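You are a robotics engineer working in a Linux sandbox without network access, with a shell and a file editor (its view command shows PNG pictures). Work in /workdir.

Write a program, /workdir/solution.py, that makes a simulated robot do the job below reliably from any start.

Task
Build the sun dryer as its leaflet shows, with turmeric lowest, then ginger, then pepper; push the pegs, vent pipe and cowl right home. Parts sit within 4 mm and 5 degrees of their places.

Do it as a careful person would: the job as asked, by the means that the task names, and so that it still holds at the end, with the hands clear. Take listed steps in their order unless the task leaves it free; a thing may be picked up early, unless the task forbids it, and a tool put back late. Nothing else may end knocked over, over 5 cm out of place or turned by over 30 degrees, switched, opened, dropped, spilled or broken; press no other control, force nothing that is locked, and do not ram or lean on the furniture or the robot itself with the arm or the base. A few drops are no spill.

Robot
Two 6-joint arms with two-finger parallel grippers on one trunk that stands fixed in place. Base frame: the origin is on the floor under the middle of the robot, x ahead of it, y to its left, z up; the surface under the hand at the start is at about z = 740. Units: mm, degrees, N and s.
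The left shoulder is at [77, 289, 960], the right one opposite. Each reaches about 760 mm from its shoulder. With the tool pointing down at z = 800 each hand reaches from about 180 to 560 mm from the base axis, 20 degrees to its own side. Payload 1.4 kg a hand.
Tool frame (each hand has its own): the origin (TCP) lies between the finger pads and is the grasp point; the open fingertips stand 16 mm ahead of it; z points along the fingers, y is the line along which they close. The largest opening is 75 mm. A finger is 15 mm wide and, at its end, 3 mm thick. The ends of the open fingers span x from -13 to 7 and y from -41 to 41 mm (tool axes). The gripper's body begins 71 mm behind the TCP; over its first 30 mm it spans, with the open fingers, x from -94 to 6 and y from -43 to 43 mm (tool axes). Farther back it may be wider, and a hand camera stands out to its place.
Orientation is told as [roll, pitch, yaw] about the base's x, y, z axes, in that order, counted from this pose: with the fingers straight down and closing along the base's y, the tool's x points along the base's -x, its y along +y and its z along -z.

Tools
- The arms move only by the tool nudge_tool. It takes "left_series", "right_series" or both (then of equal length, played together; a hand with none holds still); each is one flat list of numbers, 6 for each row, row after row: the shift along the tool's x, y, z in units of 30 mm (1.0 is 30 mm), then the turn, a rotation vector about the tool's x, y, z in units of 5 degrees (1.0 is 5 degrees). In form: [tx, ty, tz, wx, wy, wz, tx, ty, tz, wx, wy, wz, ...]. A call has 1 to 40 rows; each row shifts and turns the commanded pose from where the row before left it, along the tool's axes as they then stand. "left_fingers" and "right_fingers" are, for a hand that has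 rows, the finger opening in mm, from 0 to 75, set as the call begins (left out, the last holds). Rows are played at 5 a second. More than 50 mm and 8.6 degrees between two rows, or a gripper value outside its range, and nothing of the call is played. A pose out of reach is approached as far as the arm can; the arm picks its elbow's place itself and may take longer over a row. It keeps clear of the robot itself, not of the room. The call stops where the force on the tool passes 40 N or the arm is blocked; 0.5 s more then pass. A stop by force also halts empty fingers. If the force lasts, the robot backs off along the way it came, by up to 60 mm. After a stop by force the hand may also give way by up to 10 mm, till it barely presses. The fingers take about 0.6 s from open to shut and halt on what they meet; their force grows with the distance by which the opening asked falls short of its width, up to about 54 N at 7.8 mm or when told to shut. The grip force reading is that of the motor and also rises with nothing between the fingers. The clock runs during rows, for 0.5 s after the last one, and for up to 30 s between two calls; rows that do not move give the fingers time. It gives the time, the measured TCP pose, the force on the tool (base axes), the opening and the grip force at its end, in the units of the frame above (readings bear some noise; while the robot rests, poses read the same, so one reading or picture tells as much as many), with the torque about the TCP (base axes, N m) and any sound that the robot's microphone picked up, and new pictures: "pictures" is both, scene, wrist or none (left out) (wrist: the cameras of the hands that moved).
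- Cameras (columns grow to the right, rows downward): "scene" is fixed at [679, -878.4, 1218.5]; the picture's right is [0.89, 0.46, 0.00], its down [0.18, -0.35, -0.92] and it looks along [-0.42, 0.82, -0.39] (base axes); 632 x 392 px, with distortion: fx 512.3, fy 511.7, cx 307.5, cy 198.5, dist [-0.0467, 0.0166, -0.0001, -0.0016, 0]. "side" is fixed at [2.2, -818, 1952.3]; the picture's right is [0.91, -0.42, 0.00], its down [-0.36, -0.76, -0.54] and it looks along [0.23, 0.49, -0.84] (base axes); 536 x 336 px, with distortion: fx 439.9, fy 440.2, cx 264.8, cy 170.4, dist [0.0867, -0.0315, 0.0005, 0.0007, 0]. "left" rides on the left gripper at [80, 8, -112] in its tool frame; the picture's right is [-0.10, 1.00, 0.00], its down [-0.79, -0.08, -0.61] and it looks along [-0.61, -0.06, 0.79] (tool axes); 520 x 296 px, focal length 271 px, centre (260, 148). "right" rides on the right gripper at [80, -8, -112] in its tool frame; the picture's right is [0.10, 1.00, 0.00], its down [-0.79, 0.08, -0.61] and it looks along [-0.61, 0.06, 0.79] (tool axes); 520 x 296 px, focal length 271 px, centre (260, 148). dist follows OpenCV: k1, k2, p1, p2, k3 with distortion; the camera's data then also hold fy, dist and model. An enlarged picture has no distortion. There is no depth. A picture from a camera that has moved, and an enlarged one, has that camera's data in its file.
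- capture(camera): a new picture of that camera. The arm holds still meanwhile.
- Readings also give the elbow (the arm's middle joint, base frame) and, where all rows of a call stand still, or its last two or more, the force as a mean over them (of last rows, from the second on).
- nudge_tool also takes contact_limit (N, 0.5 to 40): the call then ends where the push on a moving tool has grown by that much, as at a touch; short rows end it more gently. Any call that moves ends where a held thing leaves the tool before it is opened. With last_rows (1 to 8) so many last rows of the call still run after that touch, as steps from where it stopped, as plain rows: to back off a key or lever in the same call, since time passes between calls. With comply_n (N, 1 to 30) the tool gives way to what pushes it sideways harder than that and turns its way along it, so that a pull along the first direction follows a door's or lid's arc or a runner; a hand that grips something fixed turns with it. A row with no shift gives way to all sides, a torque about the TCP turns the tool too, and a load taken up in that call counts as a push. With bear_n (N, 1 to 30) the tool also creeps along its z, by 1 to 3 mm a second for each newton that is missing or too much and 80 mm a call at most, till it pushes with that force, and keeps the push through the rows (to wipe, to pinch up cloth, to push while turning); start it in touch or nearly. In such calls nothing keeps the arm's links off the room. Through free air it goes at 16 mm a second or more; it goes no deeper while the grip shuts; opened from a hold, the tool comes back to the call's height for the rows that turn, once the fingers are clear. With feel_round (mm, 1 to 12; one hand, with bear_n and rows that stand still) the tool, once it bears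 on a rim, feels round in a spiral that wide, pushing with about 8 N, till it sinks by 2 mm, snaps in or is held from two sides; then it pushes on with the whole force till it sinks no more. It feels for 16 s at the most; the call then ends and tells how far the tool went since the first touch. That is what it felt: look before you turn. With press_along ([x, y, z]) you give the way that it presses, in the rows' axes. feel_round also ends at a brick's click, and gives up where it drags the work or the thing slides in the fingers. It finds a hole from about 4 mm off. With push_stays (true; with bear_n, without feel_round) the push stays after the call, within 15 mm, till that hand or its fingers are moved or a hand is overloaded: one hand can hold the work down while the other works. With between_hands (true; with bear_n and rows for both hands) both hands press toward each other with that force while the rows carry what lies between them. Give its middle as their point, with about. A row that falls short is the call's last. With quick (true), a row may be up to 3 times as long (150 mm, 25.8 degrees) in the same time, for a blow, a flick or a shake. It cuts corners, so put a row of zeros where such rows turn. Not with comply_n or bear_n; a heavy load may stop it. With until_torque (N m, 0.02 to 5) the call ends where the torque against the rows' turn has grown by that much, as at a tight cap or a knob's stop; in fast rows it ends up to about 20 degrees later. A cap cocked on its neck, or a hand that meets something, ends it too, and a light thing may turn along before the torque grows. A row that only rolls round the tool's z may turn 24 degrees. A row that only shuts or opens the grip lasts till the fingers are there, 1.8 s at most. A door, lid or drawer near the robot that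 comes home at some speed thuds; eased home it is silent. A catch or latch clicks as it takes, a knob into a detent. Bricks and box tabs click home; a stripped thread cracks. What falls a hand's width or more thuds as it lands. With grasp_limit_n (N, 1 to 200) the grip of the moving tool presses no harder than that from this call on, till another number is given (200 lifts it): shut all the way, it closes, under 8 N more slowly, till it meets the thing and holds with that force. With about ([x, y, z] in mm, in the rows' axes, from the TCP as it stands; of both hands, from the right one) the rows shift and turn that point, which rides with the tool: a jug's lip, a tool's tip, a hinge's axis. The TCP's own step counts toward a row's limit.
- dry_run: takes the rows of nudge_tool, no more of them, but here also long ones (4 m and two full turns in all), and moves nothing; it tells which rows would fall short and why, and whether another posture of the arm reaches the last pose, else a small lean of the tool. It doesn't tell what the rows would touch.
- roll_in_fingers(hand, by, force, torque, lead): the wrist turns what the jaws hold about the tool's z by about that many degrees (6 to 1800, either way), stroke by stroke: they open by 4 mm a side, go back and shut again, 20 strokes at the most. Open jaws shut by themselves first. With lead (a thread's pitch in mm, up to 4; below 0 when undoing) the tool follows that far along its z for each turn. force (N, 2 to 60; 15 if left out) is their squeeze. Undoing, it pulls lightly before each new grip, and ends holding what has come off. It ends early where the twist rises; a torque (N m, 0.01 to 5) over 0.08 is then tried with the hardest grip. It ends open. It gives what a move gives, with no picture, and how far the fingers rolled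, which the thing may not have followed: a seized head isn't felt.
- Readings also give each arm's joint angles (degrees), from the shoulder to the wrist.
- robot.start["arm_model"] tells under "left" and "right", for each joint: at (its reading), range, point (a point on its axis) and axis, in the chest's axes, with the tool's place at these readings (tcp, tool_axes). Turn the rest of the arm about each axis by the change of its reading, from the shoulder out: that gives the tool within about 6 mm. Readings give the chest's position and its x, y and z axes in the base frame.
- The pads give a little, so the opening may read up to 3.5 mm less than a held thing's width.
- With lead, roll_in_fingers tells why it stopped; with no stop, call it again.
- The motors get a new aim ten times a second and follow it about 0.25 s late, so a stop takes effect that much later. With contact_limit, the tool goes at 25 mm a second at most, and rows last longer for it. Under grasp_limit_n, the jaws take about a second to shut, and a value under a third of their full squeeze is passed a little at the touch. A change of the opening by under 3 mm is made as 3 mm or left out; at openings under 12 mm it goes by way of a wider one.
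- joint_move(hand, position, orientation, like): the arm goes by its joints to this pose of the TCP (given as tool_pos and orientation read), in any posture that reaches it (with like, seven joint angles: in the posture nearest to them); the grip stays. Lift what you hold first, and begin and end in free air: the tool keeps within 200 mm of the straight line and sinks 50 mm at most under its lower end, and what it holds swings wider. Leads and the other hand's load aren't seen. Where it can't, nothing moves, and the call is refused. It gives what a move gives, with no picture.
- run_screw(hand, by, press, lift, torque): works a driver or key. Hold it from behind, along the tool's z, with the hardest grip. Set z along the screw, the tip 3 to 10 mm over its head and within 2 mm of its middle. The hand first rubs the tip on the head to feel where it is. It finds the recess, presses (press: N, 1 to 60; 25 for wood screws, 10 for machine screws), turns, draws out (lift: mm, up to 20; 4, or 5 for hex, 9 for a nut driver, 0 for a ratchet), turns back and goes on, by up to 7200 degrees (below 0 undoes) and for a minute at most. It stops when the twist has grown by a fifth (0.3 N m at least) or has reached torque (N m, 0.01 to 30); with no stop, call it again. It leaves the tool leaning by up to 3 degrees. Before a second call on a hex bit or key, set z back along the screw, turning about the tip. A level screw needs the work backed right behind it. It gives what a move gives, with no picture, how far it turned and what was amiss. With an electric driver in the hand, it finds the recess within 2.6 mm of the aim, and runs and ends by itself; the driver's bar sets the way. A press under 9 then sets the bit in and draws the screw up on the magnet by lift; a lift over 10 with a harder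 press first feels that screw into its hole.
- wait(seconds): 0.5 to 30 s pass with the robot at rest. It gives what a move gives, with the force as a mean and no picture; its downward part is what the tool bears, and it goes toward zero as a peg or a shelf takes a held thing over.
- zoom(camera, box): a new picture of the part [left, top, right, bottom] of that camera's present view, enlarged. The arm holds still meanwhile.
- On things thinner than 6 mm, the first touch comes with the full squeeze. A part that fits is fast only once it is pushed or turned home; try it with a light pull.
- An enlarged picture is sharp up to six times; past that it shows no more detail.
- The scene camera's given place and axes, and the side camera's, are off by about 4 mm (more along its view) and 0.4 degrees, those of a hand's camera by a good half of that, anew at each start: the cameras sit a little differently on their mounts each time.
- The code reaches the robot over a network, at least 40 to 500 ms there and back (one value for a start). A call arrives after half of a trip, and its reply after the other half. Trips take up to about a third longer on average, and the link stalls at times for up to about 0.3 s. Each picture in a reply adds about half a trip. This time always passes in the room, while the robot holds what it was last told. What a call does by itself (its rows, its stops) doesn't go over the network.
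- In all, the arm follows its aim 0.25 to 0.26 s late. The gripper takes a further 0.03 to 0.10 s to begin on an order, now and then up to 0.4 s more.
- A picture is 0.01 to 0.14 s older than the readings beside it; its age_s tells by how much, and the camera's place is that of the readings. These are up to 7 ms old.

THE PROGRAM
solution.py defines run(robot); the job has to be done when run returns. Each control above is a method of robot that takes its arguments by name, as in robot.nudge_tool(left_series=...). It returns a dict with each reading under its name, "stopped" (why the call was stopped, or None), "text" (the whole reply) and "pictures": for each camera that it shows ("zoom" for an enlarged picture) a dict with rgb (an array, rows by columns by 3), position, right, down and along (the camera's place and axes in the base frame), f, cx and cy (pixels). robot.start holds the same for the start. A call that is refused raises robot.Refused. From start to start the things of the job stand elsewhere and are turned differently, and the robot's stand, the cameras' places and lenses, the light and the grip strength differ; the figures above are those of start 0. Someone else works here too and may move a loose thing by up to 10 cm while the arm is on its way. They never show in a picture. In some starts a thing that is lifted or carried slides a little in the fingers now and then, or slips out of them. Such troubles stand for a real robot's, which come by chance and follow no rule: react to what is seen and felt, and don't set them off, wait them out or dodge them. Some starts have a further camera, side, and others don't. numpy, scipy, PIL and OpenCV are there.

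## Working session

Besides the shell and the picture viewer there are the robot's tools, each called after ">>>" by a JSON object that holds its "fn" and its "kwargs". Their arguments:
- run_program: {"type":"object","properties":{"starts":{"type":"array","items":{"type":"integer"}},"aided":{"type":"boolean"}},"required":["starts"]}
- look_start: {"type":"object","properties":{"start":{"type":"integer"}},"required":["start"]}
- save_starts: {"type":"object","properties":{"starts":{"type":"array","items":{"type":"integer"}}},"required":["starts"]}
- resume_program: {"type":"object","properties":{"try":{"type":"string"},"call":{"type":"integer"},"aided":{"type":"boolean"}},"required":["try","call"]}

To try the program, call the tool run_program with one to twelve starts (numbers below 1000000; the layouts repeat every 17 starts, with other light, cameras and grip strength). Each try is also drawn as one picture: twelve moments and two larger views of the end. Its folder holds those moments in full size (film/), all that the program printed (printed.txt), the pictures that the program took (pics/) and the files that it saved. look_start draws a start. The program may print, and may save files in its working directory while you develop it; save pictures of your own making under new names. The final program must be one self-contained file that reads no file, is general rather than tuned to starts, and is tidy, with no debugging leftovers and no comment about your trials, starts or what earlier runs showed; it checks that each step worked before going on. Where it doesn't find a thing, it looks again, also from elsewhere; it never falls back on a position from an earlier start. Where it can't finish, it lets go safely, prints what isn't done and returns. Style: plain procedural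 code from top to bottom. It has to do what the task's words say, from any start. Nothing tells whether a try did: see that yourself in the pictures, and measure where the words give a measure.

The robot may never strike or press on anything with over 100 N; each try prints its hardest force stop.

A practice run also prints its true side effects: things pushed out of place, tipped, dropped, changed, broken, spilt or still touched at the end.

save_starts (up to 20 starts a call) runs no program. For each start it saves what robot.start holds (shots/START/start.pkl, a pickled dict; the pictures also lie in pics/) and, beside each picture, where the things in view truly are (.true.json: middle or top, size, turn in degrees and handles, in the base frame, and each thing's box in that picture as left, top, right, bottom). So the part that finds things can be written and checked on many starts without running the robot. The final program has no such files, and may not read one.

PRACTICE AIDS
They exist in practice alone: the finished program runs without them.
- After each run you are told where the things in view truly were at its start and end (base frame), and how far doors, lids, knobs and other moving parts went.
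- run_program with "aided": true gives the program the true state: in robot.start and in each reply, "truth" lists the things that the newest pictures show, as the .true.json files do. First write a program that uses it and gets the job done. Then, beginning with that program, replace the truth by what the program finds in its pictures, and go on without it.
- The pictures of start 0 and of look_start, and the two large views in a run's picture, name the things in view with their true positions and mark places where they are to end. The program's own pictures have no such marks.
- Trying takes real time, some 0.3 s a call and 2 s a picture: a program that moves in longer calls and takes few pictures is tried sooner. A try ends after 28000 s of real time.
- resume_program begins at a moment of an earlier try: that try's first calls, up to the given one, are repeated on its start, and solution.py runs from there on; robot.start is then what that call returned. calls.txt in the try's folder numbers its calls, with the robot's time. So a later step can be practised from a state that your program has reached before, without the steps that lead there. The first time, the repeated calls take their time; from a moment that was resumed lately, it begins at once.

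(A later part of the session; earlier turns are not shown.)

```bash
cd /workdir && cat src/45_looking.py src/60_plan.py src/65_sites.py
```

```text
# ---------------------------------------------------------------- looking

GOOD_MATCH = 0.62


def outline(name):
    corners = model_of(name)['corners']
    return apply(pose(name), box(*np.column_stack([corners.min(0), corners.max(0)]).ravel()))


def snapshot(camera, points=None):
    """A new picture; with points in the world, enlarged to the part that shows them. None if they are out of view."""
    lens = W['cameras'][camera]
    size = np.array(lens['size'], float)
    if points is not None:
        uv = project(lens, apply(inv(pose('eye ' + camera)), points))
        low, high = np.clip(uv.min(0) - 6, 0, size), np.clip(uv.max(0) + 6, 0, size)
        if (high - low).min() < 10:
            return None
        part = size * max(((high - low) / size).max(), 1 / 6)
        if part[0] < 0.85 * size[0]:
            corner = np.clip((low + high - part) / 2, 0, size - part)
            reply = control('zoom', camera=camera, box=np.round(np.r_[corner, corner + part]).astype(int).tolist())
            return make_picture(camera, reply['pictures']['zoom'])
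    return make_picture(camera, control('capture', camera=camera)['pictures'][camera])


def study(picture, names):
    """Fits things to a picture, the best known first. Gives the match of each that should show."""
    matches = {}
    note_picture(picture, names)  # DEV
    for name in sorted(names, key=lambda name: doubt(name, picture['eye'])) if picture else ():
        fit = fit_thing(picture, name)
        if fit:
            matches[name] = fit['match']
            note_fit(picture, name, fit)  # DEV
            if fit['match'] > GOOD_MATCH:
                accept(picture, name, fit)
    return matches


def study_together(pictures, name):
    """Fits one thing to several pictures, beginning with whichever leads to the best fit in all. Gives the matches."""
    before, results = (W['x'], W['P']), []
    for first in range(len(pictures)):
        W['x'], W['P'] = before[0].copy(), before[1].copy()
        matches = [m for picture in pictures[first:] + pictures[:first] for m in study(picture, [name]).values()]
        results.append((np.sum(matches), matches, W['x'], W['P']))
        if min(matches, default=0) > 0.78:
            break
    _, matches, W['x'], W['P'] = max(results, key=lambda result: result[0], default=(0, [], *before))
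    return matches
# ---------------------------------------------------------------- clearance

SLAB = (-90, 157, -425, 425, 783, 850)  # the shelf that the arms stand on
SLAB_MODEL = make_model([('robot', box(*SLAB))], [SLAB])
ROOM = [SLAB + (0,), (-200, 1000, -1500, 1500, 0, TABLE, 0), (850, 1000, -1500, 1500, 0, 2000, 0)]
ARM_BALLS = ((0, [(0, 0, -70, 50), (10, 0, -10, 55)]),
             (1, [(0, 0, z, 38) for z in (60, 110, 160, 210)] + [(0, 0, 264, 52)]),
             (2, [(x, 0, 60, 38) for x in (30, 75, 120, 165, 205)] + [(245, 0, 60, 46)]),
             (3, [(35, 0, 40, 40), (74, 0, 40, 44)]),
             (5, [(-44, 0, -170, 38), (-44, 0, -135, 34), (-44, 0, -105, 36), (-76, 0, -100, 20), (86, 0, -122, 27)]
              + [(x, 0, -123, 15) for x in (-5, 13, 31, 49, 67)]))
PARK = np.array([-35.0, -10, 85, 70, 90, 0])
TRAVEL_ROOM = 16.0
JOINT_WEIGHTS = np.array([1, 1, 1, 0.6, 0.5, 0.35])


def arm_balls(hand, q):
    """Centres and radii of the balls that stand for an arm, down to its gripper's body."""
    frames = link_frames(hand, q, pose('mount ' + hand))
    centres = [apply(frames[link], np.array(balls)[:, :3]) for link, balls in ARM_BALLS]
    return np.concatenate(centres, -2), np.array([ball[3] for _, balls in ARM_BALLS for ball in balls], float)


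def gripper_balls(gap):
    """Balls (x, y, z, radius) that stand for the fingers and their guide, in the tool's frame."""
    balls = [(-60, 13, -52, 13), (-83, 13, -60, 12)]
    for z in (14.5, 10, 4, -3, -11, -20, -31, -47):
        front, radius = np.interp(z, (-37, 16), (-45, -5)), np.interp(z, (-59, -37, 16), (27, 20, 3)) / 2
        balls += [(x, radius, z, radius) for x in np.linspace(front + radius, 7 - radius, 3)]
    balls = np.array(balls) + (0, gap / 2, 0, 0)
    guide = [(x, y, -76, 19) for x in (-80, -56, -32, -8) for y in (12, 34 + gap / 4)]
    balls = np.vstack([balls, guide])
    return np.vstack([balls, balls * (1, -1, 1, 1)])


def load_balls(name, T):
    """Small balls over the outline of a thing that has the pose T."""
    points = []
    for limits in model_of(name)['boxes']:
        low, high, inset = limits[0:6:2] + 3, limits[1:6:2] - 3, 0.2 * limits[6] * np.array([1, 1, 0])
        points += itertools.product(*[np.linspace(a, b, int(np.ceil(max(b - a - 5, 0) / 26)) + 1)
                                      for a, b in zip(low + inset, high - inset)])
    return np.column_stack([apply(T, points), np.full(len(points), 3.0)])


def thing_boxes(name, T):
    return [(T, limits, 0.0) for limits in model_of(name)['boxes']]


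def obstacles(hand, leave_out=(), other_arm=True):
    """What a hand must keep clear of, as (frame, limits, padding)."""
    found = [(np.eye(4), np.array(limits, float), 0.0) for limits in ROOM + W.get('unseen', [])]
    for name in W['things']:
        if name not in leave_out:
            found += thing_boxes(name, pose(name))
    other = OTHER[hand]
    q = true_joints(other) if other_arm else PARK
    centres, radii = arm_balls(other, q)
    found += [(shift(*centre), np.zeros(7), radius + 15) for centre, radius in zip(centres, radii)]
    tool = link_frames(other, q, pose('mount ' + other))[5]
    return found + [(tool, np.array([-90, 5, -55, 55, -90, 10, 0.0]), 15.0)]


def gaps_to(centres, radii, boxes):
    """For each set of balls (N, K, 3), the least distance to the boxes, up to 40 mm."""
    least = np.full(len(centres), 40.0)
    if not len(centres):
        return least
    centres = centres.astype(np.float32)
    low, high = centres.min(0) - radii[:, None] - 40, centres.max(0) + radii[:, None] + 40
    for T, limits, padding in boxes:
        half = (limits[1:6:2] - limits[0:6:2]) / 2
        middle, extent = apply(T, limits[0:6:2] + half)[0], np.abs(T[:3, :3]) @ half + padding
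        near = ((low < middle + extent) & (high > middle - extent)).all(1)
        if near.any():
            beyond = np.abs((centres[:, near] - middle.astype(np.float32)) @ T[:3, :3].astype(np.float32))
            beyond = np.maximum(beyond - (half - limits[6] * np.array([1, 1, 0])).astype(np.float32), 0)
            across = np.maximum(np.hypot(beyond[..., 0], beyond[..., 1]) - limits[6], 0)
            least = np.minimum(least, (np.hypot(across, beyond[..., 2]) - radii[near]).min(1) - padding)
    return least


def joints_for(hand, T):
    return solve_joints(hand, T, pose('mount ' + hand))


def tool_at(hand, q):
    return link_frames(hand, q, pose('mount ' + hand))[5]


def joint_room(hand, q):
    """Degrees to the nearest joint limit; negative out of reach."""
    both = np.stack([q, q - W['x'][W['arms'][hand]][:6]])
    return np.nan_to_num(np.minimum(both - JOINT_MIN, JOINT_MAX - both).min(-1).min(0), nan=-99)


def clearance(hand, q, balls, boxes):
    """Least distance (mm) of an arm, with the given balls on its tool, from the boxes and from itself."""
    result = np.full(len(q), -99.0)
    reached = np.flatnonzero(joint_room(hand, q) > 0)
    for part in np.array_split(reached, len(reached) // 400 + 1):
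        arm, radii = arm_balls(hand, q[part])
        centres = np.concatenate([arm, apply(tool_at(hand, q[part]), balls[:, :3])], 1)
        radii = np.r_[radii + 3, balls[:, 3]]
        outer = np.r_[19, np.arange(25, len(radii), 5)]
        own = np.linalg.norm(centres[:, outer, None] - arm[:, None, :12], axis=-1) - radii[outer, None] - radii[:12]
        result[part] = np.minimum(gaps_to(centres[:, 2:], radii[2:], boxes), own.min((1, 2), initial=40))
    return result


# ---------------------------------------------------------------- paths

def leg_is_free(hand, a, b, ends, balls, boxes, upright):
    """Whether the straight way in joint space is clear; near the path's ends less room is asked for."""
    q = np.linspace(a, b, int(np.linalg.norm((b - a) * JOINT_WEIGHTS) / 1.2) + 3)
    tool = tool_at(hand, q)
    if upright is not None and (tool[:, 2, :3] @ upright).min() < np.cos(np.radians(9)):
        return False
    need = np.min([room - 0.7 + 0.12 * np.linalg.norm(tool[:, :3, 3] - at, axis=1) for at, room in ends], 0)
    return (clearance(hand, q, balls, boxes) > np.minimum(need, TRAVEL_ROOM)).all()


def sample_stops(hand, start, goal, upright, count, wide):
    """Joint angles for possible stops on the way: above both ends, and scattered between them."""
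    ends = tool_at(hand, np.array([start, goal]))
    raised = (shift(z=np.array([15, 30, 50, 75, 100, 130, 160.0]))[:, None] @ ends).reshape(-1, 4, 4)
    T = tool_at(hand, start + (goal - start) * np.clip(RNG.uniform(-0.4, 1.4, (count, 1)), 0, 1))
    size = wide * RNG.uniform(0.2, 1, (count, 1))
    if upright is None:
        lean = RNG.normal(0, 0.3, (count, 3)) * size
    else:
        lean = np.cross(T[:, :3, :3] @ upright, (0, 0, 1))
    T[:, :3, :3] = (turn('z', RNG.normal(0, 25, count) * size[:, 0])[:, :3, :3] @ Rotation.from_rotvec(lean).as_matrix()
                    @ T[:, :3, :3])
    T[:, :3, 3] += np.column_stack([RNG.normal(0, 70, (count, 2)), RNG.uniform(-20, 220, count)]) * size
    return joints_for(hand, np.concatenate([raised, T]))


def find_path(hand, start, goal, balls, boxes, upright=None):
    """Joint angles of the stops of a clear way, or None. upright is a tool direction that has to stay up."""
    rooms = clearance(hand, np.array([start, goal]), balls, boxes)
    ends = list(zip(tool_at(hand, np.array([start, goal]))[:, :3, 3], rooms))
    if leg_is_free(hand, start, goal, ends, balls, boxes, upright):
        return [start, goal]
    for count, wide in ((120, 1.0), (300, 1.0), (400, 1.6)):
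        stops = sample_stops(hand, start, goal, upright, count, wide)
        room = clearance(hand, stops, balls, boxes)
        keep = (room > TRAVEL_ROOM + 6) | ((np.arange(len(stops)) < 14) & (room > rooms.min() - 1))
        stops = np.vstack([start, goal, stops[keep & (joint_room(hand, stops) > 1)][:130]])
        lengths = np.linalg.norm((stops[:, None] - stops) * JOINT_WEIGHTS, axis=2) + 12
        lengths[0, 1] = lengths[1, 0] = np.inf
        free, failures = set(), np.zeros(len(stops))
        for _ in range(120):
            total, before = dijkstra(lengths + 3 * (failures[:, None] + failures), indices=1, return_predecessors=True)
            if np.isinf(total[0]):
                break
            route = [0]
            while route[-1] != 1:
                route.append(before[route[-1]])
            for a, b in zip(route, route[1:]):
                if (a, b) not in free and not leg_is_free(hand, stops[a], stops[b], ends, balls, boxes, upright):
                    lengths[a, b] = lengths[b, a] = np.inf
                    failures[[a, b]] += 1
                    break
                free.add((a, b))
            else:
                return list(stops[route])
    return None


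# ---------------------------------------------------------------- grasps

def grasp_table(points, across, tilts, width, play, bite=10):
    """Tool poses on a thing: the fingers close along its axis `across`, lean about it and reach `bite` past a point.

    Each point comes with a cost; play is the room beside each open finger."""
    poses, costs = [], []
    for (x, y, z, cost), tilt, flip in itertools.product(points, tilts, (0, 180)):
        poses.append(shift(x, y, z) @ turn('z', 90 * (across == 'x')) @ turn('y', tilt) @ turn('z', flip) @ DOWN
                     @ shift(z=bite - 16))
        costs.append(cost + abs(tilt) / 30)
    return dict(poses=np.array(poses), costs=np.array(costs), width=width, play=play)


PANEL_GRASPS = grasp_table([(x, 0, 124 - depth, abs(x) / 10 + cost) for x in (-54, -36, -18, 0, 18, 36, 54)
                            for depth, cost in ((8, 0), (4, 2), (0, 5))], 'y', range(-84, 85, 6), 6, 4)
GRASPS = {
    'side': grasp_table([(0, 0, 146, 0), (0, -8, 146, 1), (0, 8, 146, 1), (0, -40, 113, 6), (0, 40, 113, 6)],
                        'x', range(-90, 91, 5), 16, 7),
    'back': PANEL_GRASPS, 'pane': PANEL_GRASPS,
    'tray': grasp_table([(x, -45.7, z, abs(x) / 15 + (z - 12) / 2) for x in range(-48, 49, 12) for z in (12, 14)],
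                        'y', range(-48, 49, 6), 6.6, 4, 4),
    'roof': grasp_table([(0, 0, z, z - 20) for z in (20, 22, 24)], 'y', range(0, 46, 5), 38, 7, 6),
    'peg': grasp_table([(-10, 0, z, z) for z in (0, 1.5, 3)], 'y', range(-60, 61, 10), 14, 6, 4.5),
    'pipe': grasp_table([(0, 0, z, abs(z - 40) / 4) for z in (34, 40, 45)], 'y', range(0, 91, 5), 29.2, 7, 7),
    'cowl': grasp_table([(0, 0, 17, 0)], 'y', range(0, 66, 5), 48, 7, 8)}
SPINS = turn('z', np.arange(0, 360, 15.0))
ALIKE = {'side': np.eye(4)[None], 'back': SPINS[::12], 'pane': SPINS[::12], 'tray': SPINS[::12], 'roof': SPINS[::12],
         'peg': turn('x', np.arange(0, 360, 90.0)), 'pipe': SPINS, 'cowl': SPINS}
GRASPS['roof'].update(poses=(SPINS[:12, None] @ GRASPS['roof']['poses']).reshape(-1, 4, 4),
                      costs=np.tile(GRASPS['roof']['costs'], 12))
# ---------------------------------------------------------------- where things are taken and set

SEATS = {'side': [shift(-80, 0, 20), turn('z', 180) @ shift(-80, 0, 20)], 'back': [shift(0, 58, 20)],
         'pane': [shift(0, -58, 20)], 'turmeric': [shift(z=50)], 'ginger': [shift(z=82)], 'pepper': [shift(z=114)],
         'roof': [shift(z=145)], 'peg': [shift(-88, 0, 164), turn('z', 180) @ shift(-88, 0, 164)],
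         'pipe': [shift(z=158.4)], 'cowl': [shift(z=199.4)]}
# Offsets from the seat, in its own axes: the way in of the part, and the way out of the empty hand.
WAYS_IN = {'side': [(0, 0, 32)], 'back': [(0, 0, 137), (0, 0, 90), (0, 0, 45)], 'pane': [(0, 0, 137), (0, 0, 90), (0, 0, 45)],
           'tray': [(0, -132, 3), (0, -90, 3), (0, -45, 3), (0, 0, 3)], 'roof': [(0, 0, 46), (0, 0, 23)],
           'peg': [(-36, 0, 16), (-36, 0, 1), (-18, 0, 1)], 'pipe': [(0, 0, 26)], 'cowl': [(0, 0, 26)]}
WAYS_OUT = {'tray': [(0, 0, 18), (0, -35, 18), (0, -70, 18)]}
RISE = [(0, 0, 18), (0, 0, 42)]


def bench_site(T):
    """A place on the bench or in the holder, with the offsets that a hand passes with and without the thing."""
    return dict(pose=T, loaded=np.array([(0, 0, 48.0), (0, 0, 20)]), empty=np.array(RISE, float))


def seat_site(name, seat):
    T = pose('base') @ seat
    return dict(pose=T, seat=seat, loaded=np.array(WAYS_IN[KIND[name]]) @ T[:3, :3].T,
                empty=np.array(WAYS_OUT.get(KIND[name], RISE)) @ T[:3, :3].T)


def free_seats(name, front):
    seats = [front @ seat for seat in SEATS.get(name, SEATS.get(KIND[name]))]
    taken = [seat for other, seat in W['seated'].items() if other != name and KIND[other] == KIND[name]]
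    return [seat for seat in seats if not any(apart(seat, other)[0] < 10 for other in taken)]


def reach_at(hand, name, site, grasps):
    """Joint angles along a site's ways for each like pose of the thing and each grasp, and the room they leave."""
    offsets = np.vstack([np.zeros(3), site['empty'], site['loaded']])
    q = joints_for(hand, shift(*offsets.T)[:, None, None] @ (site['pose'] @ ALIKE[KIND[name]][:, None] @ grasps))
    return q, joint_room(hand, q).min(0)


def rate_grasps(hand, name, site, grasps, boxes, least=0.8):
    """Cost, by like pose and grasp, of handling a thing at a site; infinite where it can't be done."""
    table = GRASPS[KIND[name]]
    q, room = reach_at(hand, name, site, grasps)
    gaps = np.where(room > 1.5, 40.0, -99.0)
    for k in range(len(q)):
        empty, alive = k <= len(site['empty']), gaps > least
        balls = gripper_balls(table['width'] + 2 * table['play'] * empty)
        gaps[alive] = np.minimum(gaps[alive], clearance(hand, q[k][alive], balls,
                                                        boxes + (thing_boxes(name, site['pose']) if empty else [])))
    return np.where(gaps > least, 50 / (np.maximum(room, 0) + 2) + 12 / (np.maximum(gaps - least, 0) + 1), np.inf)


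def transfers(hand, name, source, targets, boxes):
    """The ways in which one hand can bring a thing from a site to one of others, the best first."""
    table = GRASPS[KIND[name]]
    plans = []
    reached = reach_at(hand, name, source, table['poses'])[1].max(0) > 1.5
    for target in targets:
        index = np.flatnonzero(reached)
        setting = rate_grasps(hand, name, target, table['poses'][index], boxes).min(0, initial=np.inf)
        index, setting = index[np.isfinite(setting)], setting[np.isfinite(setting)]
        taking = rate_grasps(hand, name, source, table['poses'][index], boxes)
        costs = table['costs'][index] + setting + taking.min(0, initial=np.inf)
        for k in np.argsort(costs)[:min(6, np.isfinite(costs).sum())]:
            plans.append(dict(cost=costs[k], hand=hand, target=target,
                              grasp=ALIKE[KIND[name]][taking[:, k].argmin()] @ table['poses'][index[k]]))
    return sorted(plans, key=lambda plan: plan['cost'])
```

```bash
cd /workdir && cat src/70_motion.py src/80_skills.py dev/hooks.py dev/run1.py dev/tools.py
```

```text
# ---------------------------------------------------------------- moving

ROW_UNITS = np.r_[30.0, 30, 30, np.radians([5, 5, 5])]
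STICTION = np.array([0.04, 0.15, 0.1, 0.24, 0.28, 0.26])  # degrees by which a moving joint trails its aim


class Setback(Exception):
    """A step did not work; its text says how."""


def control(name, **arguments):
    reply = getattr(W['robot'], name)(**arguments)
    take_readings(reply)
    return reply


def nudge(hand, steps, gap=None, **options):
    """Plays steps (poses, each in the tool's axes after the one before) and keeps track of the arm's aim."""
    rows = to_twist(np.asarray(steps)) / ROW_UNITS
    if gap is not None:
        options[hand + '_fingers'] = float(gap)
    reply = control('nudge_tool', **{hand + '_series': rows.ravel().tolist()}, **options)
    aims = [W['aim'][hand]]
    for step in from_twist(rows * ROW_UNITS):
        aims += list(between(aims[-1], aims[-1] @ step, 8))
    W['aim'][hand] = aims[apart(np.array(aims), W['state'][hand]['read'])[0].argmin() if reply['stopped'] else -1]
    return not reply['stopped']


def follow(hand, q, gap=None, **options):
    """Goes through true joint angles, one a row. Tells whether the arm got through without a stop."""
    errors, state, last = W['x'][W['arms'][hand]], W['state'][hand], true_joints(hand)
    play, trail, aims = state['play'], W['trail'][hand], [state['q']]
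    for row in q:
        moving = np.abs(row - last) > 0.04
        trail = np.where(moving, np.sign(row - last) * STICTION, trail)
        play = -np.sign(trail[0]) if moving[0] else play
        last = np.where(moving, row, last)
        aims.append(row - error_terms(hand, row - errors[:6], play) @ errors + trail - W['trail'][hand])
    poses = link_frames(hand, np.array(aims), nominal_mount(hand))[5]
    steps = inv(poses[:-1]) @ poses[1:]
    through = all(nudge(hand, steps[first:first + 40], gap, **options) for first in range(0, len(steps), 40))
    moved = W['state'][hand]['q'] - state['q']
    short = np.clip(W['trail'][hand] + aims[-1] - W['state'][hand]['q'], -STICTION, STICTION)
    W['trail'][hand] = np.where(np.abs(moved) > 0.5, trail, short)
    return through


def eased(count):
    return (1 - np.cos(np.linspace(0, np.pi, count + 1)[1:, None])) / 2


def travel(hand, path, gap=None):
    for goal in path[1:]:
        start = true_joints(hand)
        tool = tool_at(hand, np.linspace(start, goal, 21))
        mm, degrees = apart(tool[:-1], tool[1:])
        count = int(20 * max(mm.max() / 22, degrees.max() / 4.6)) + 3
        if not follow(hand, start + (goal - start) * eased(count), gap):
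            raise Setback('the arm was stopped on its way')
    W['aim'][hand] = W['state'][hand]['read']


def glide(hand, T, pace=8.0, gap=None, **options):
    """Takes the tool straight to a pose, by pace mm a row. Tells whether it got through without a stop."""
    slack = from_twist(W['x'][W['nodes'][hand]['at']])
    mm, degrees = apart(pose(hand), T)
    q = joints_for(hand, between(pose(hand), T, int(max(mm / pace, 2 * degrees / pace)) + 1) @ inv(slack))
    if joint_room(hand, q).min() < -3:
        raise Setback('a pose is out of reach')
    return follow(hand, q, gap, **options)


def miss(hand, T, points, free=(0, 0, 0)):
    """How far points that ride with the tool are from where the pose T puts them, save along a free direction."""
    errors = apply(T @ inv(pose(hand)), points) - points
    return np.linalg.norm(errors - 0.7 * np.outer(errors @ free, free), axis=1).max()


def settle(hand, T, tolerance, free=(0, 0, 1), tries=5):
    """Goes to a pose in free air and corrects what the soft joints leave."""
    for _ in range(tries):
        name = W['held'][hand]
        points = outline(name) if name else apply(pose(hand), [(0, 0, 10), (0, 0, -30), (20, 0, 0)])
        log('  miss', miss(hand, T, points, free))  # DEV
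        if miss(hand, T, points, free) < tolerance:
            break
        if not glide(hand, T, 6):
            raise Setback('the arm was stopped on its way')
    W['aim'][hand] = W['state'][hand]['read']


def set_fingers(hand, gap, **options):
    nudge(hand, [np.eye(4)] * 3, gap, **options)


def relax(hand):
    """Takes the arm's aim back to where the tool is, so that it no longer presses."""
    log('  lead', tw(inv(W['state'][hand]['read']) @ W['aim'][hand]))  # DEV
    lead = inv(W['aim'][hand]) @ W['state'][hand]['read']
    nudge(hand, [between(np.eye(4), lead, 2)[0]] * 2)
# ---------------------------------------------------------------- handling

SIDES = ('side 1', 'side 2')
ANCHORS = {'side': ('base',), 'pipe': ('roof',), 'cowl': ('pipe',)}  # what takes a part, where not the sides


def path_to(hand, goal, gap):
    name, upright = W['held'][hand], None
    balls = gripper_balls(max(gap, W['state'][hand]['gap']))
    if name:
        T = relative(name, hand)[0]
        balls = np.vstack([balls, load_balls(name, T)])
        upright = T[:3, 2] if KIND[name] == 'tray' else None
    return find_path(hand, true_joints(hand), goal, balls, obstacles(hand, [name]), upright)


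def go(hand, goal, gap=None):
    """Takes an arm to true joint angles by a clear way."""
    path = path_to(hand, goal, gap or 0)
    if path is None:
        raise Setback('no clear way was found')
    travel(hand, path, gap)


def park(hand):
    if np.abs(true_joints(hand) - PARK).max() > 10:
        go(hand, PARK)


def opening_for(name):
    return GRASPS[KIND[name]]['width'] + 2 * GRASPS[KIND[name]]['play']


def in_tool_spread(name, T, mm, degrees):
    """Covariance, in a held thing's axes, from standard deviations in the tool's; T is its pose in the tool."""
    A = adjoint(inv(T))
    return without_spin(name, A @ spread(mm, degrees) @ A.T)


def still_held(hand):
    name = W['held'][hand]
    return abs(W['state'][hand]['gap'] - GRASPS[KIND[name]]['width'] + 1.2) < 3.2


def take(hand, name, grasp, site):
    """Looks at a thing from close by, grips it and lifts it."""
    opening, T = opening_for(name), pose(name) @ grasp
    views = np.array([shift(z=up) @ T @ shift(z=-back) for back, up in ((65, 0), (45, 25), (25, 45), (0, 60), (0, 42))])
    q = joints_for(hand, views)
    go(hand, q[np.minimum(clearance(hand, q, gripper_balls(opening), obstacles(hand)), 10).argmax()], opening)
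    matches = study(snapshot(hand), W['things'])
    matches.update(study(snapshot(hand, outline(name)), [name]))
    log_truth(name)  # DEV
    if matches.get(name, 0) < GOOD_MATCH:
        raise Setback('it was not where it had been seen')
    go(hand, joints_for(hand, shift(z=18) @ pose(name) @ grasp))
    if study(snapshot(hand), [name]).get(name, 1) < GOOD_MATCH:
        raise Setback('it was not where it had been seen')
    settle(hand, shift(z=18) @ pose(name) @ grasp, 1.2)
    if not glide(hand, pose(name) @ grasp, 5, contact_limit=12):
        raise Setback('the fingers met something')
    settle(hand, pose(name) @ grasp, 1.2, (0, 0, 0), 3)
    log('  before grip', tw(inv(pose(hand)) @ pose(name) @ grasp))  # DEV
    set_fingers(hand, 0)
    off = to_twist(relative(name, hand)[0] @ grasp) * (1, 0, 1, 0, 1, 0)
    in_hand = from_twist(off) @ inv(grasp)
    put(name, hand, in_hand, in_tool_spread(name, in_hand, (0.8, 0.3, 0.8), 0.8))
    W['held'][hand] = name
    if not still_held(hand):
        raise Setback('the fingers missed it')
    glide(hand, shift(*site['loaded'][0]) @ pose(hand), 6)


def seat_pose(name, seat):
    """Where a part belongs, going by the parts that take it."""
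    T = pose('base') @ seat
    anchors = ANCHORS.get(KIND[name], SIDES)
    if KIND[name] == 'peg':
        anchors = [min(SIDES, key=lambda side: apart(W['seated'][side], seat)[0])]
    T[:3, 3] = np.mean([(pose(other) @ inv(W['seated'].get(other, np.eye(4))) @ seat)[:3, 3] for other in anchors], 0)
    return T


def look_at_work(hand, name, seat):
    """Measures a held part and the dryer together."""
    near = apply(pose('base') @ seat, box(*model_of(name)['boxes'][0, :6]))
    pictures = []
    for camera in ('scene', hand):
        pictures.append(snapshot(camera, np.vstack([outline(name), near])))
        study(pictures[-1], ['base'] + list(W['seated']))
    matches = study_together(pictures, name)
    log('  doubt', doubt(name, 'base'), np.round(matches, 2), 'in hand', tw(relative(name, hand)[0] @ inv(W['nodes'][name]['pose'])))  # DEV
    return max(matches, default=0) > GOOD_MATCH


def let_go(hand, name, seat):
    """Takes the push off a thing that stands, opens the fingers and leaves it to the filter as part of the dryer."""
    relax(hand)
    T = relative(name, 'base')[0]
    set_fingers(hand, opening_for(name))
    W['held'][hand] = None
    put(name, 'base', T, without_spin(name, spread(0.8, 0.5)))
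    W['seated'][name] = seat


def put_in(hand, name, site):
    kind = KIND[name]
    cost = rate_grasps(hand, name, site, inv(relative(name, hand)[0])[None], obstacles(hand, [name]), -1.0)[:, 0]
    if np.isinf(cost.min()):
        raise Setback('its place is out of reach with this grip')
    like = ALIKE[kind][cost.argmin()]

    def goal(offset):
        return seat_pose(name, site['seat']) @ shift(*offset) @ like @ inv(relative(name, hand)[0])

    way = WAYS_IN[kind]
    go(hand, joints_for(hand, goal(way[0])))
    if not still_held(hand):
        raise Setback('it slipped out of the fingers')
    loosen(name, in_tool_spread(name, relative(name, hand)[0], (2, 0.2, 2), (0.7, 3, 0.7)))
    look_at_work(hand, name, site['seat'])
    settle(hand, goal(way[0]), 1.0)
    look_at_work(hand, name, site['seat'])
    log_truth(name)  # DEV
    settle(hand, goal(way[0]), 1.0)
    checkpoint('hover ' + name)  # DEV
    if kind == 'peg':  # DEV
        way = way[:2] + [(-30, 0, 0.7), (-24, 0, 0.5), (-16, 0, 0.5), (-8, 0, 0.5), (-3, 0, 0.5), (0, 0, 0.5), (3, 0, 0.5)]  # DEV
    if kind in ('pipe', 'cowl'):  # DEV
        way = way[:1] + [(0, 0, z) for z in (16, 12, 8, 4, 0, -3, -3)]  # DEV
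    for offset in way[1:] + [(2, 0, 0.5) if kind == 'peg' else (0, 0, -2)]:
        glide(hand, goal(offset), 4, contact_limit=25)
        log('  at', offset, tw(inv(seat_pose(name, site['seat']) @ like) @ pose(name)))  # DEV
    let_go(hand, name, site['seat'] @ like)
    start = pose(hand)
    for offset in site['empty']:
        glide(hand, shift(*offset) @ start)
    for camera in (hand, 'scene'):
        study(snapshot(camera, outline(name)), ['base'] + list(W['seated']))
    log('  result', name, tw(inv(site['seat'] @ like) @ relative(name, 'base')[0]))  # DEV
    log_truth(name)  # DEV
# ---- dev hooks
import os as _os,pickle as _pk,time as _tm,json as _js,glob as _gl
np.set_printoptions(precision=2,suppress=True,linewidth=170)
DEV=dict(log=None,calls=0,truth=[],t=0,pics=0,t0=_tm.time())
_NAME={'slate dryer base':'base','dryer side':'side','black back panel':'back','turmeric tray':'turmeric','ginger tray':'ginger','pepper tray':'pepper','framed front pane':'pane','glazed dryer roof':'roof','roof peg':'peg','black vent pipe':'pipe','vent cowl':'cowl','panel holder':'holder','sun dryer leaflet':'leaflet'}
def log(*a):
    s=' '.join(f'{x:.2f}' if isinstance(x,float) else str(x) for x in a)
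    if DEV['log']: DEV['log'].write(s+'\n');DEV['log'].flush()
    elif DEV.get('echo'): print(s)
def tw(T): return np.round(to_twist(T)*[1,1,1,57.3,57.3,57.3],2)
def note_fit(picture,name,fit):
    d=apart(relative(name,picture['eye'])[0],fit['pose'])
    log(f"      fit {picture['camera']} f{picture['f']:.0f} {name} m{fit['match']:.2f} n{fit['worth']:.0f} w{fit['width']:.1f} d{d[0]:.1f}mm {d[1]:.1f}deg")
class Proxy:
    def __init__(s,r): s.r=r;s.start=r.start;s.Refused=r.Refused;DEV['truth']=r.start.get('truth',[])
    def __getattr__(s,k):
        f=getattr(s.r,k)
        def g(**a):
            r=f(**a);DEV['calls']+=1;DEV['t']=r.get('time_s',DEV['t']);DEV['reply']=r
            if r.get('truth'): DEV['truth']=r['truth']
            h=[h for h in HANDS if h+'_series' in a]
            o=f"  [{DEV['calls']}] {DEV['t']:.0f}s {k}"
            if h:
                h=h[0];rows=np.reshape(a[h+'_series'],(-1,6))
                o+=f" {h} n{len(rows)} {np.linalg.norm(rows[:,:3],axis=1).sum()*30:.1f}mm pos{r[h+'_tool_pos']} F{r.get(h+'_mean force',r[h+'_ft_force'])} gap{r[h+'_finger_gap']} g{r[h+'_finger_force']}"
            o+=' '+' '.join(f'{x}={y}' for x,y in a.items() if not x.endswith('_series'))
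            if r.get('stopped'): o+=' STOPPED '+str(r['stopped'])
            extra=[l for l in r['text'].splitlines() if not l.startswith(('time_s','left_','right_','chest','left joints','right joints'))]
            if extra and k not in('zoom','capture'): o+=' || '+' '.join(extra)[:400]
            log(o);return r
        return g
def dev_start(robot):
    DEV['log']=open('log.txt','w');DEV['s']=int(_os.getcwd().split('start')[-1].split('_')[0]);return Proxy(robot)
def checkpoint(tag):
    d={k:v for k,v in W.items() if k not in('robot','layers','pictures')}
    _pk.dump((d,DEV['calls']),open(f"ck_{DEV['calls']:04d}_{tag.replace(' ','')}.pkl",'wb'));log('== checkpoint',tag,'call',DEV['calls'],f"cpu {_tm.process_time():.0f} wall {_tm.time()-DEV['t0']:.0f}")
def restore(path):
    d,DEV['calls']=_pk.load(open(path,'rb'));W.update(d)
def _tpose(t):
    n=_NAME[t['name']];c=t['centre'];T=shift(c[0],c[1],t['foot_top_z'][0])@turn('z',t['yaw'])
    if n=='side': return T@shift(-5)
    if n=='leaflet': return T@turn('z',90)@shift(-96.5)
    return T@LYING.get(n,np.eye(4))
def dev_layout(s):
    th={}
    for f in sorted(_gl.glob(f'/workdir/shots/{s%17}/pics/*.true.json')):
        for t in _js.load(open(f))['things']:
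            if t['name'] in _NAME: th[(t['name'],tuple(t['centre']))]=t
    out={}
    for t in sorted(th.values(),key=lambda t:-t['centre'][1]):
        n=_NAME[t['name']]
        if n in('side','peg'): n+=' 2' if n+' 1' in out else ' 1'
        out[n]=_tpose(t)
    if 'holder' not in out: out['holder']=out['side 1']@inv(IN_HOLDER['side 1'])
    return out
def log_truth(name):
    """true middle of a thing against the estimate, in the dryer's axes"""
    c=apply(pose(name),model_of(name)['middle'])[0]
    L=[t for t in DEV['truth'] if _NAME.get(t['name'])==name.split()[0]]
    if not L: return
    t=min(L,key=lambda t:np.linalg.norm(t['centre']-c));B=pose('base')
    log('    truth',name,'in base',apply(inv(B),t['centre'])[0],'est',apply(inv(B),c)[0],'yaw',t['yaw'],'est',round(heading(pose(name)),1),'tilt',t.get('tilt'),t['foot_top_z'],t['size'])
def note_picture(picture,names):
    if not DEV['log'] or not picture or picture.get('noted'): return
    picture['noted']=1;_os.makedirs('snap',exist_ok=True)
    d={k:v for k,v in W.items() if k not in('robot','layers','pictures')}
    picture.setdefault('call',DEV['calls']);k=picture['call']
    while _os.path.exists(f'snap/{k}.pkl'): k=str(k)+'b'
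    _pk.dump((d,picture,list(names)),open(f'snap/{k}.pkl','wb'));log('    snap',k)
def dev_known(robot):
    W['robot']=robot=dev_start(robot);start_filter(robot.start);W['seated']={};W['aim']={h:W['state'][h]['read'] for h in HANDS};W['trail']={h:np.zeros(6) for h in HANDS}
    for n,T in dev_layout(DEV['s']).items():
        put(n,None,T,level_spread(n,T,1.5,1.0));W['things'].append(n)
    big=[n for n in W['things'] if KIND[n] not in('peg','leaflet')]
    study(make_picture('scene',robot.start['pictures']['scene']),big)
    for h in HANDS: park(h)
    for h in HANDS:
        for q in ([15,10,85,70,90,0],[30,20,75,65,110,70],[20,15,80,70,70,-70],[35,5,105,55,90,20]):
            travel(h,[None,np.array(q,float)]);study(snapshot(h),big)
        park(h)
def run(robot):
    dev_known(robot)
    front=turn('z',{0:180,5:0,14:0,2:0,13:0,16:0,11:0,15:180}[DEV['s']%17])
    for name in ['side 1','side 2','back','pane','roof','peg 1','peg 2','pipe','cowl']:
      for attempt in range(2):
        checkpoint(name)
        source=bench_site(pose(name));targets=[seat_site(name,s) for s in free_seats(name,front)]
        plans=sorted([p for h in HANDS for p in transfers(h,name,source,targets,obstacles(h,[name],False))],key=lambda p:p['cost'])
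        if not plans: log('no plan',name);break
        p=plans[0];log('plan',name,p['hand'],p['cost'],tw(p['grasp']));h=p['hand']
        park(OTHER[h])
        try:
            take(h,name,p['grasp'],source)
        except Setback as e:
            log('SETBACK',e);print(name,e);W['held'][h]=None;set_fingers(h,opening_for(name));glide(h,shift(z=80)@pose(h));snapshot(h)
            L=[t for t in DEV['truth'] if _NAME.get(t['name'])==name.split()[0]]
            if L:
                T=min([_tpose(t) for t in L],key=lambda T:apart(T,source['pose'])[0]);put(name,None,T,level_spread(name,T,1,1))
            continue
        try: put_in(h,name,p['target'])
        except Setback as e:
            log('SETBACK',e);print(name,e);return
        break
    checkpoint('end')
import os
os.environ['OPENBLAS_NUM_THREADS']='1'
import sys,pickle,json,glob,time
sys.path.insert(0,'/workdir/dev')
import prog
from prog import *
from PIL import Image
np.set_printoptions(precision=2,suppress=True,linewidth=170)
NAME={'slate dryer base':'base','dryer side':'side','black back panel':'back','turmeric tray':'turmeric','ginger tray':'ginger','pepper tray':'pepper','framed front pane':'pane','glazed dryer roof':'roof','roof peg':'peg','black vent pipe':'pipe','vent cowl':'cowl','panel holder':'holder','sun dryer leaflet':'leaflet'}
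def tpose(t):
    n=NAME[t['name']];c=t['centre'];T=shift(c[0],c[1],t['foot_top_z'][0])@turn('z',t['yaw'])
    if n=='side': return T@shift(-5)
    if n=='leaflet': return T@turn('z',90)@shift(-96.5)
    return T@LYING.get(n,np.eye(4))
def layout(s):
    th={}
    for f in sorted(glob.glob(f'/workdir/shots/{s%17}/pics/*.true.json')):
        for t in json.load(open(f))['things']:
            if t['name'] in NAME: th[(t['name'],tuple(t['centre']))]=t
    out={}
    for t in sorted(th.values(),key=lambda t:-t['centre'][1]):
        n=NAME[t['name']]
        if n in('side','peg'): n+=' 2' if n+' 1' in out else ' 1'
        out[n]=tpose(t)
    if 'holder' not in out: out['holder']=out['side 1']@inv(IN_HOLDER['side 1'])
    return out
def start_of(s): return pickle.load(open(f'/workdir/shots/{s}/start.pkl','rb'))
def set_truth(s,mm=.4,deg=.3):
    for n,T in layout(s).items():
        put(n,None,T,level_spread(n,T,mm,deg));W['things'].append(n)
def overlay(pic,names=None,scale=2,gamma=1):
    img=cv2.resize(pic['rgb'],None,fx=scale,fy=scale,interpolation=cv2.INTER_CUBIC)
    if gamma!=1: img=(255*(img/255.)**gamma).astype(np.uint8)
    for n in names or W['things']:
        S=edge_samples(pic,model_of(n),relative(n,pic['eye'])[0],stage(pic['camera'],[n]))
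        for u,nn in zip(S['uv'],S['normal']):
            t=np.array([nn[1],-nn[0]])*.7
            a,b=[tuple(int(round(v)) for v in (((u+w*t)+.5)*scale-.5)*16) for w in(-1,1)]
            cv2.line(img,a,b,(0,255,0),1,cv2.LINE_AA,4)
    return img
def sheet(ims,cols,path='/tmp/m.png',labels=None):
    H=max(i.shape[0] for i in ims);Wd=max(i.shape[1] for i in ims);rows=-(-len(ims)//cols)
    m=np.zeros((rows*H,cols*Wd,3),np.uint8)
    for k,i in enumerate(ims):
        m[k//cols*H:k//cols*H+i.shape[0],k%cols*Wd:k%cols*Wd+i.shape[1]]=i
        if labels: cv2.putText(m,str(labels[k]),(k%cols*Wd+4,k//cols*H+14),0,.5,(255,255,0))
    Image.fromarray(m).save(path)
```

View /workdir/start0/pics/000_scene.png

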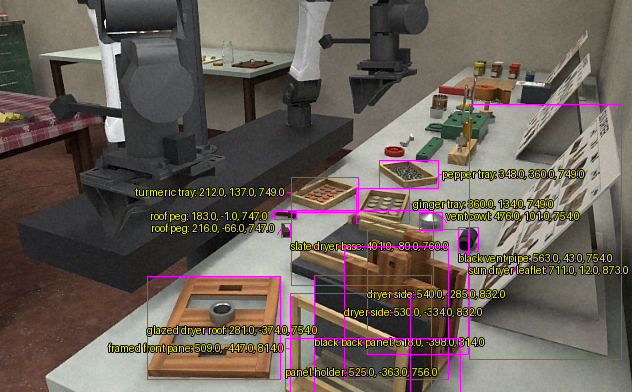

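```bash
cd /workdir && ls runs; for d in runs/014*; do echo $d; ls $d | grep ck_ | tr '\n' ' '; echo; done; grep -n "side 2" -A60 runs/014_start2/log.txt | grep -v "fit \|snap" | sed -n 1,70p | cut -c1-220
```

```text
002_start1
003_start0
004_start1
005_start0
006_start15
006_start6
006_start8
007_start15
007_start6
008_start0
009_start0
009_start10
009_start3
011_start14
011_start5
012_start14
013_start14
014_start15
014_start2
014_start5
runs/014_start15
ck_0020_side1.pkl ck_0037_hoverside1.pkl ck_0044_side2.pkl ck_0064_hoverside2.pkl ck_0071_back.pkl ck_0092_hoverback.pkl ck_0101_pane.pkl ck_0119_hoverpane.pkl ck_0128_roof.pkl ck_0150_hoverroof.pkl ck_0158_peg1.pkl ck_0158_peg2.pkl ck_0158_pipe.pkl ck_0185_hoverpipe.pkl ck_0199_cowl.pkl ck_0208_cowl.pkl ck_0216_end.pkl 
runs/014_start2
ck_0020_side1.pkl ck_0041_hoverside1.pkl ck_0048_side2.pkl 
runs/014_start5
ck_0020_side1.pkl ck_0041_hoverside1.pkl ck_0048_side2.pkl ck_0072_hoverside2.pkl ck_0079_back.pkl ck_0099_hoverback.pkl ck_0108_pane.pkl ck_0126_hoverpane.pkl ck_0135_roof.pkl ck_0154_hoverroof.pkl ck_0162_peg1.pkl ck_0184_hoverpeg1.pkl ck_0199_peg2.pkl ck_0199_pipe.pkl ck_0216_hoverpipe.pkl ck_0230_cowl.pkl ck_0246_hovercowl.pkl ck_0260_end.pkl 
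14-  [1] 5s nudge_tool left n19 336.9mm pos[304.3, 472.2, 1123.7] F[-1.3, -0.1, -1.5] gap75.0 g0.1 
15-  [2] 8s nudge_tool right n13 175.5mm pos[303.8, -472.0, 1122.6] F[0.6, 0.9, -2.2] gap75.0 g0.1 
16-  [3] 12s nudge_tool left n17 306.1mm pos[381.7, 212.6, 1015.3] F[-0.7, 0.7, 0.2] gap75.0 g0.0 
17-  [4] 12s capture camera=left
27-  [5] 16s nudge_tool left n15 128.0mm pos[434.8, 99.2, 1015.8] F[1.8, -0.1, 1.6] gap75.0 g0.1 
28-  [6] 16s capture camera=left
34-  [7] 23s nudge_tool left n32 83.7mm pos[413.1, 147.5, 1016.1] F[-1.7, -0.3, -0.8] gap75.0 g0.0 
35-  [8] 23s capture camera=left
44-  [9] 28s nudge_tool left n19 131.1mm pos[305.8, 104.9, 956.7] F[2.4, -0.9, 0.7] gap75.0 g0.0 
45-  [10] 28s capture camera=left
57-  [11] 34s nudge_tool left n23 430.9mm pos[294.3, 466.5, 1122.6] F[-0.8, -1.7, -2.6] gap75.0 g0.1 
58-  [12] 38s nudge_tool right n17 302.3mm pos[384.8, -213.8, 1018.3] F[-1.6, -1.2, -0.4] gap75.0 g0.1 
59-  [13] 38s capture camera=right
70-  [14] 42s nudge_tool right n16 135.5mm pos[448.5, -93.8, 1019.8] F[1.3, 0.3, 1.6] gap75.0 g0.1 
71-  [15] 42s capture camera=right
78-  [16] 50s nudge_tool right n32 86.6mm pos[419.5, -148.8, 1017.9] F[-0.5, -0.4, -0.4] gap75.0 g0.2 
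79-  [17] 50s capture camera=right
87-  [18] 54s nudge_tool right n19 131.0mm pos[319.3, -98.8, 953.9] F[-1.7, -2.0, -1.7] gap75.0 g0.1 
88-  [19] 54s capture camera=right
100-  [20] 60s nudge_tool right n22 449.0mm pos[314.5, -479.9, 1118.8] F[-1.5, 1.4, -1.3] gap75.0 g0.1 
101-== checkpoint side 1 call 20 cpu 2 wall 47
102-plan side 1 right 7.37 [ -0.    -4.6  149.86 -97.53  97.53  45.48]
103-  [21] 64s nudge_tool right n20 378.8mm pos[450.5, -205.2, 946.1] F[1.2, 0.9, 0.9] gap30.6 g0.0 right_fingers=30.0
104-  [22] 64s capture camera=right
110-  [23] 64s zoom camera=right box=[152, 0, 380, 130]
113-    truth side 1 in base [244.55  71.33  91.93] est [244.6   70.96  92.13] yaw -97.00 est -97.00 tilt 0 [752.0, 912.0] [26.0, 140.0, 160.0]
114-  [24] 67s nudge_tool right n5 53.5mm pos[504.9, -214.6, 956.9] F[-3.8, -0.8, -1.9] gap30.6 g0.0 
115-  [25] 68s nudge_tool right n4 32.1mm pos[501.6, -212.8, 926.1] F[-0.2, -0.3, 1.4] gap30.6 g0.0 
116-  [26] 68s capture camera=right
119-  miss 1.33
120-  [27] 69s nudge_tool right n1 2.6mm pos[504.0, -210.9, 925.0] F[-4.2, -1.0, 0.2] gap30.6 g0.0 
121-  miss 1.79
122-  [28] 70s nudge_tool right n1 3.7mm pos[502.7, -211.9, 925.1] F[2.6, 0.6, -1.1] gap30.6 g0.1 
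123-  miss 0.28
124-  [29] 72s nudge_tool right n4 19.3mm pos[502.7, -215.0, 908.7] F[-0.4, -0.4, 1.8] gap30.6 g0.1 contact_limit=12
125-  miss 2.05
126-  [30] 72s nudge_tool right n1 3.5mm pos[502.7, -211.9, 907.0] F[-4.2, -2.1, -0.2] gap30.6 g0.0 
127-  miss 0.54
128-  before grip [ 0.09 -0.32 -0.39  0.27 -0.11  0.03]
129-  [31] 74s nudge_tool right n3 0.0mm pos[502.9, -211.7, 907.0] F[-0.56, -0.7, 1.86] gap15.8 g58.9 right_fingers=0.0
130-  [32] 76s nudge_tool right n9 50.3mm pos[499.8, -211.6, 952.1] F[1.2, 0.7, -3.6] gap15.8 g59.2 
131-  [33] 80s nudge_tool right n14 238.5mm pos[485.7, 22.4, 963.8] F[-3.5, -5.2, -2.8] gap15.8 g58.9 
132-  [34] 82s nudge_tool right n7 106.2mm pos[439.7, 117.1, 944.4] F[-4.1, -6.4, -2.7] gap15.8 g58.6 
133-  [35] 82s zoom camera=scene box=[243, 127, 428, 242]
136-  [36] 82s zoom camera=right box=[124, 0, 436, 178]
142-  doubt 0.71 [0.75 0.84] in hand [-0.82 -0.14  0.2   0.29 -0.39 -0.13]
143-  miss 2.40
144-  [37] 83s nudge_tool right n1 9.2mm pos[442.0, 113.2, 949.4] F[2.6, 5.7, -0.9] gap15.8 g59.1 
145-  miss 2.62
146-  [38] 84s nudge_tool right n1 5.2mm pos[442.0, 116.9, 951.2] F[-3.6, -5.7, -3.9] gap15.8 g58.7 
147-  miss 2.35
148-  [39] 85s nudge_tool right n1 1.4mm pos[441.5, 116.2, 949.7] F[2.1, 4.5, -1.3] gap15.8 g59.5 
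149-  miss 0.98
150-  [40] 85s zoom camera=scene box=[241, 126, 429, 242]
153-  [41] 85s zoom camera=right box=[126, 0, 432, 174]
159-  doubt 0.67 [0.76 0.95] in hand [-0.82 -0.15  0.14  0.3  -0.38 -0.12]
160-    truth side 1 in base [-75.65   0.32 131.01] est [-75.32   0.57 130.98] yaw -93.00 est -92.50 tilt 0 [791.0, 951.0] [26.0, 140.0, 160.0]
161-  miss 0.78
162-== checkpoint hover side 1 call 41 cpu 3 wall 87
163-  [42] 88s nudge_tool right n9 35.7mm pos[440.5, 115.2, 918.1] F[-0.4, -0.1, -0.3] gap15.8 g58.8 contact_limit=25
164-  at (0, 0, -2) [ 1.18  0.34 -0.01  0.03 -0.05 -0.28]
165-  lead [ 3.14  0.73  2.67 -0.05  0.14  0.12]
166-  [43] 89s nudge_tool right n2 4.2mm pos[441.6, 114.5, 919.1] F[-0.9, -1.3, -3.6] gap15.8 g58.8 
167-  [44] 91s nudge_tool right n3 0.0mm pos[442.4, 115.7, 921.4] F[0.34, 1.12, -1.13] gap29.8 g0.1 right_fingers=30.0
--
179:== checkpoint side 2 call 48 cpu 3 wall 100
180:plan side 2 right 6.44 [  0.     3.44 150.91 107.29 107.29 -33.83]
181-  [49] 99s nudge_tool right n23 403.6mm pos[461.2, -270.9, 963.8] F[2.5, 1.2, 1.1] gap29.8 g0.1 right_fingers=30.0
182-  [50] 99s capture camera=right
187-  [51] 99s zoom camera=right box=[161, 0, 403, 138]
```

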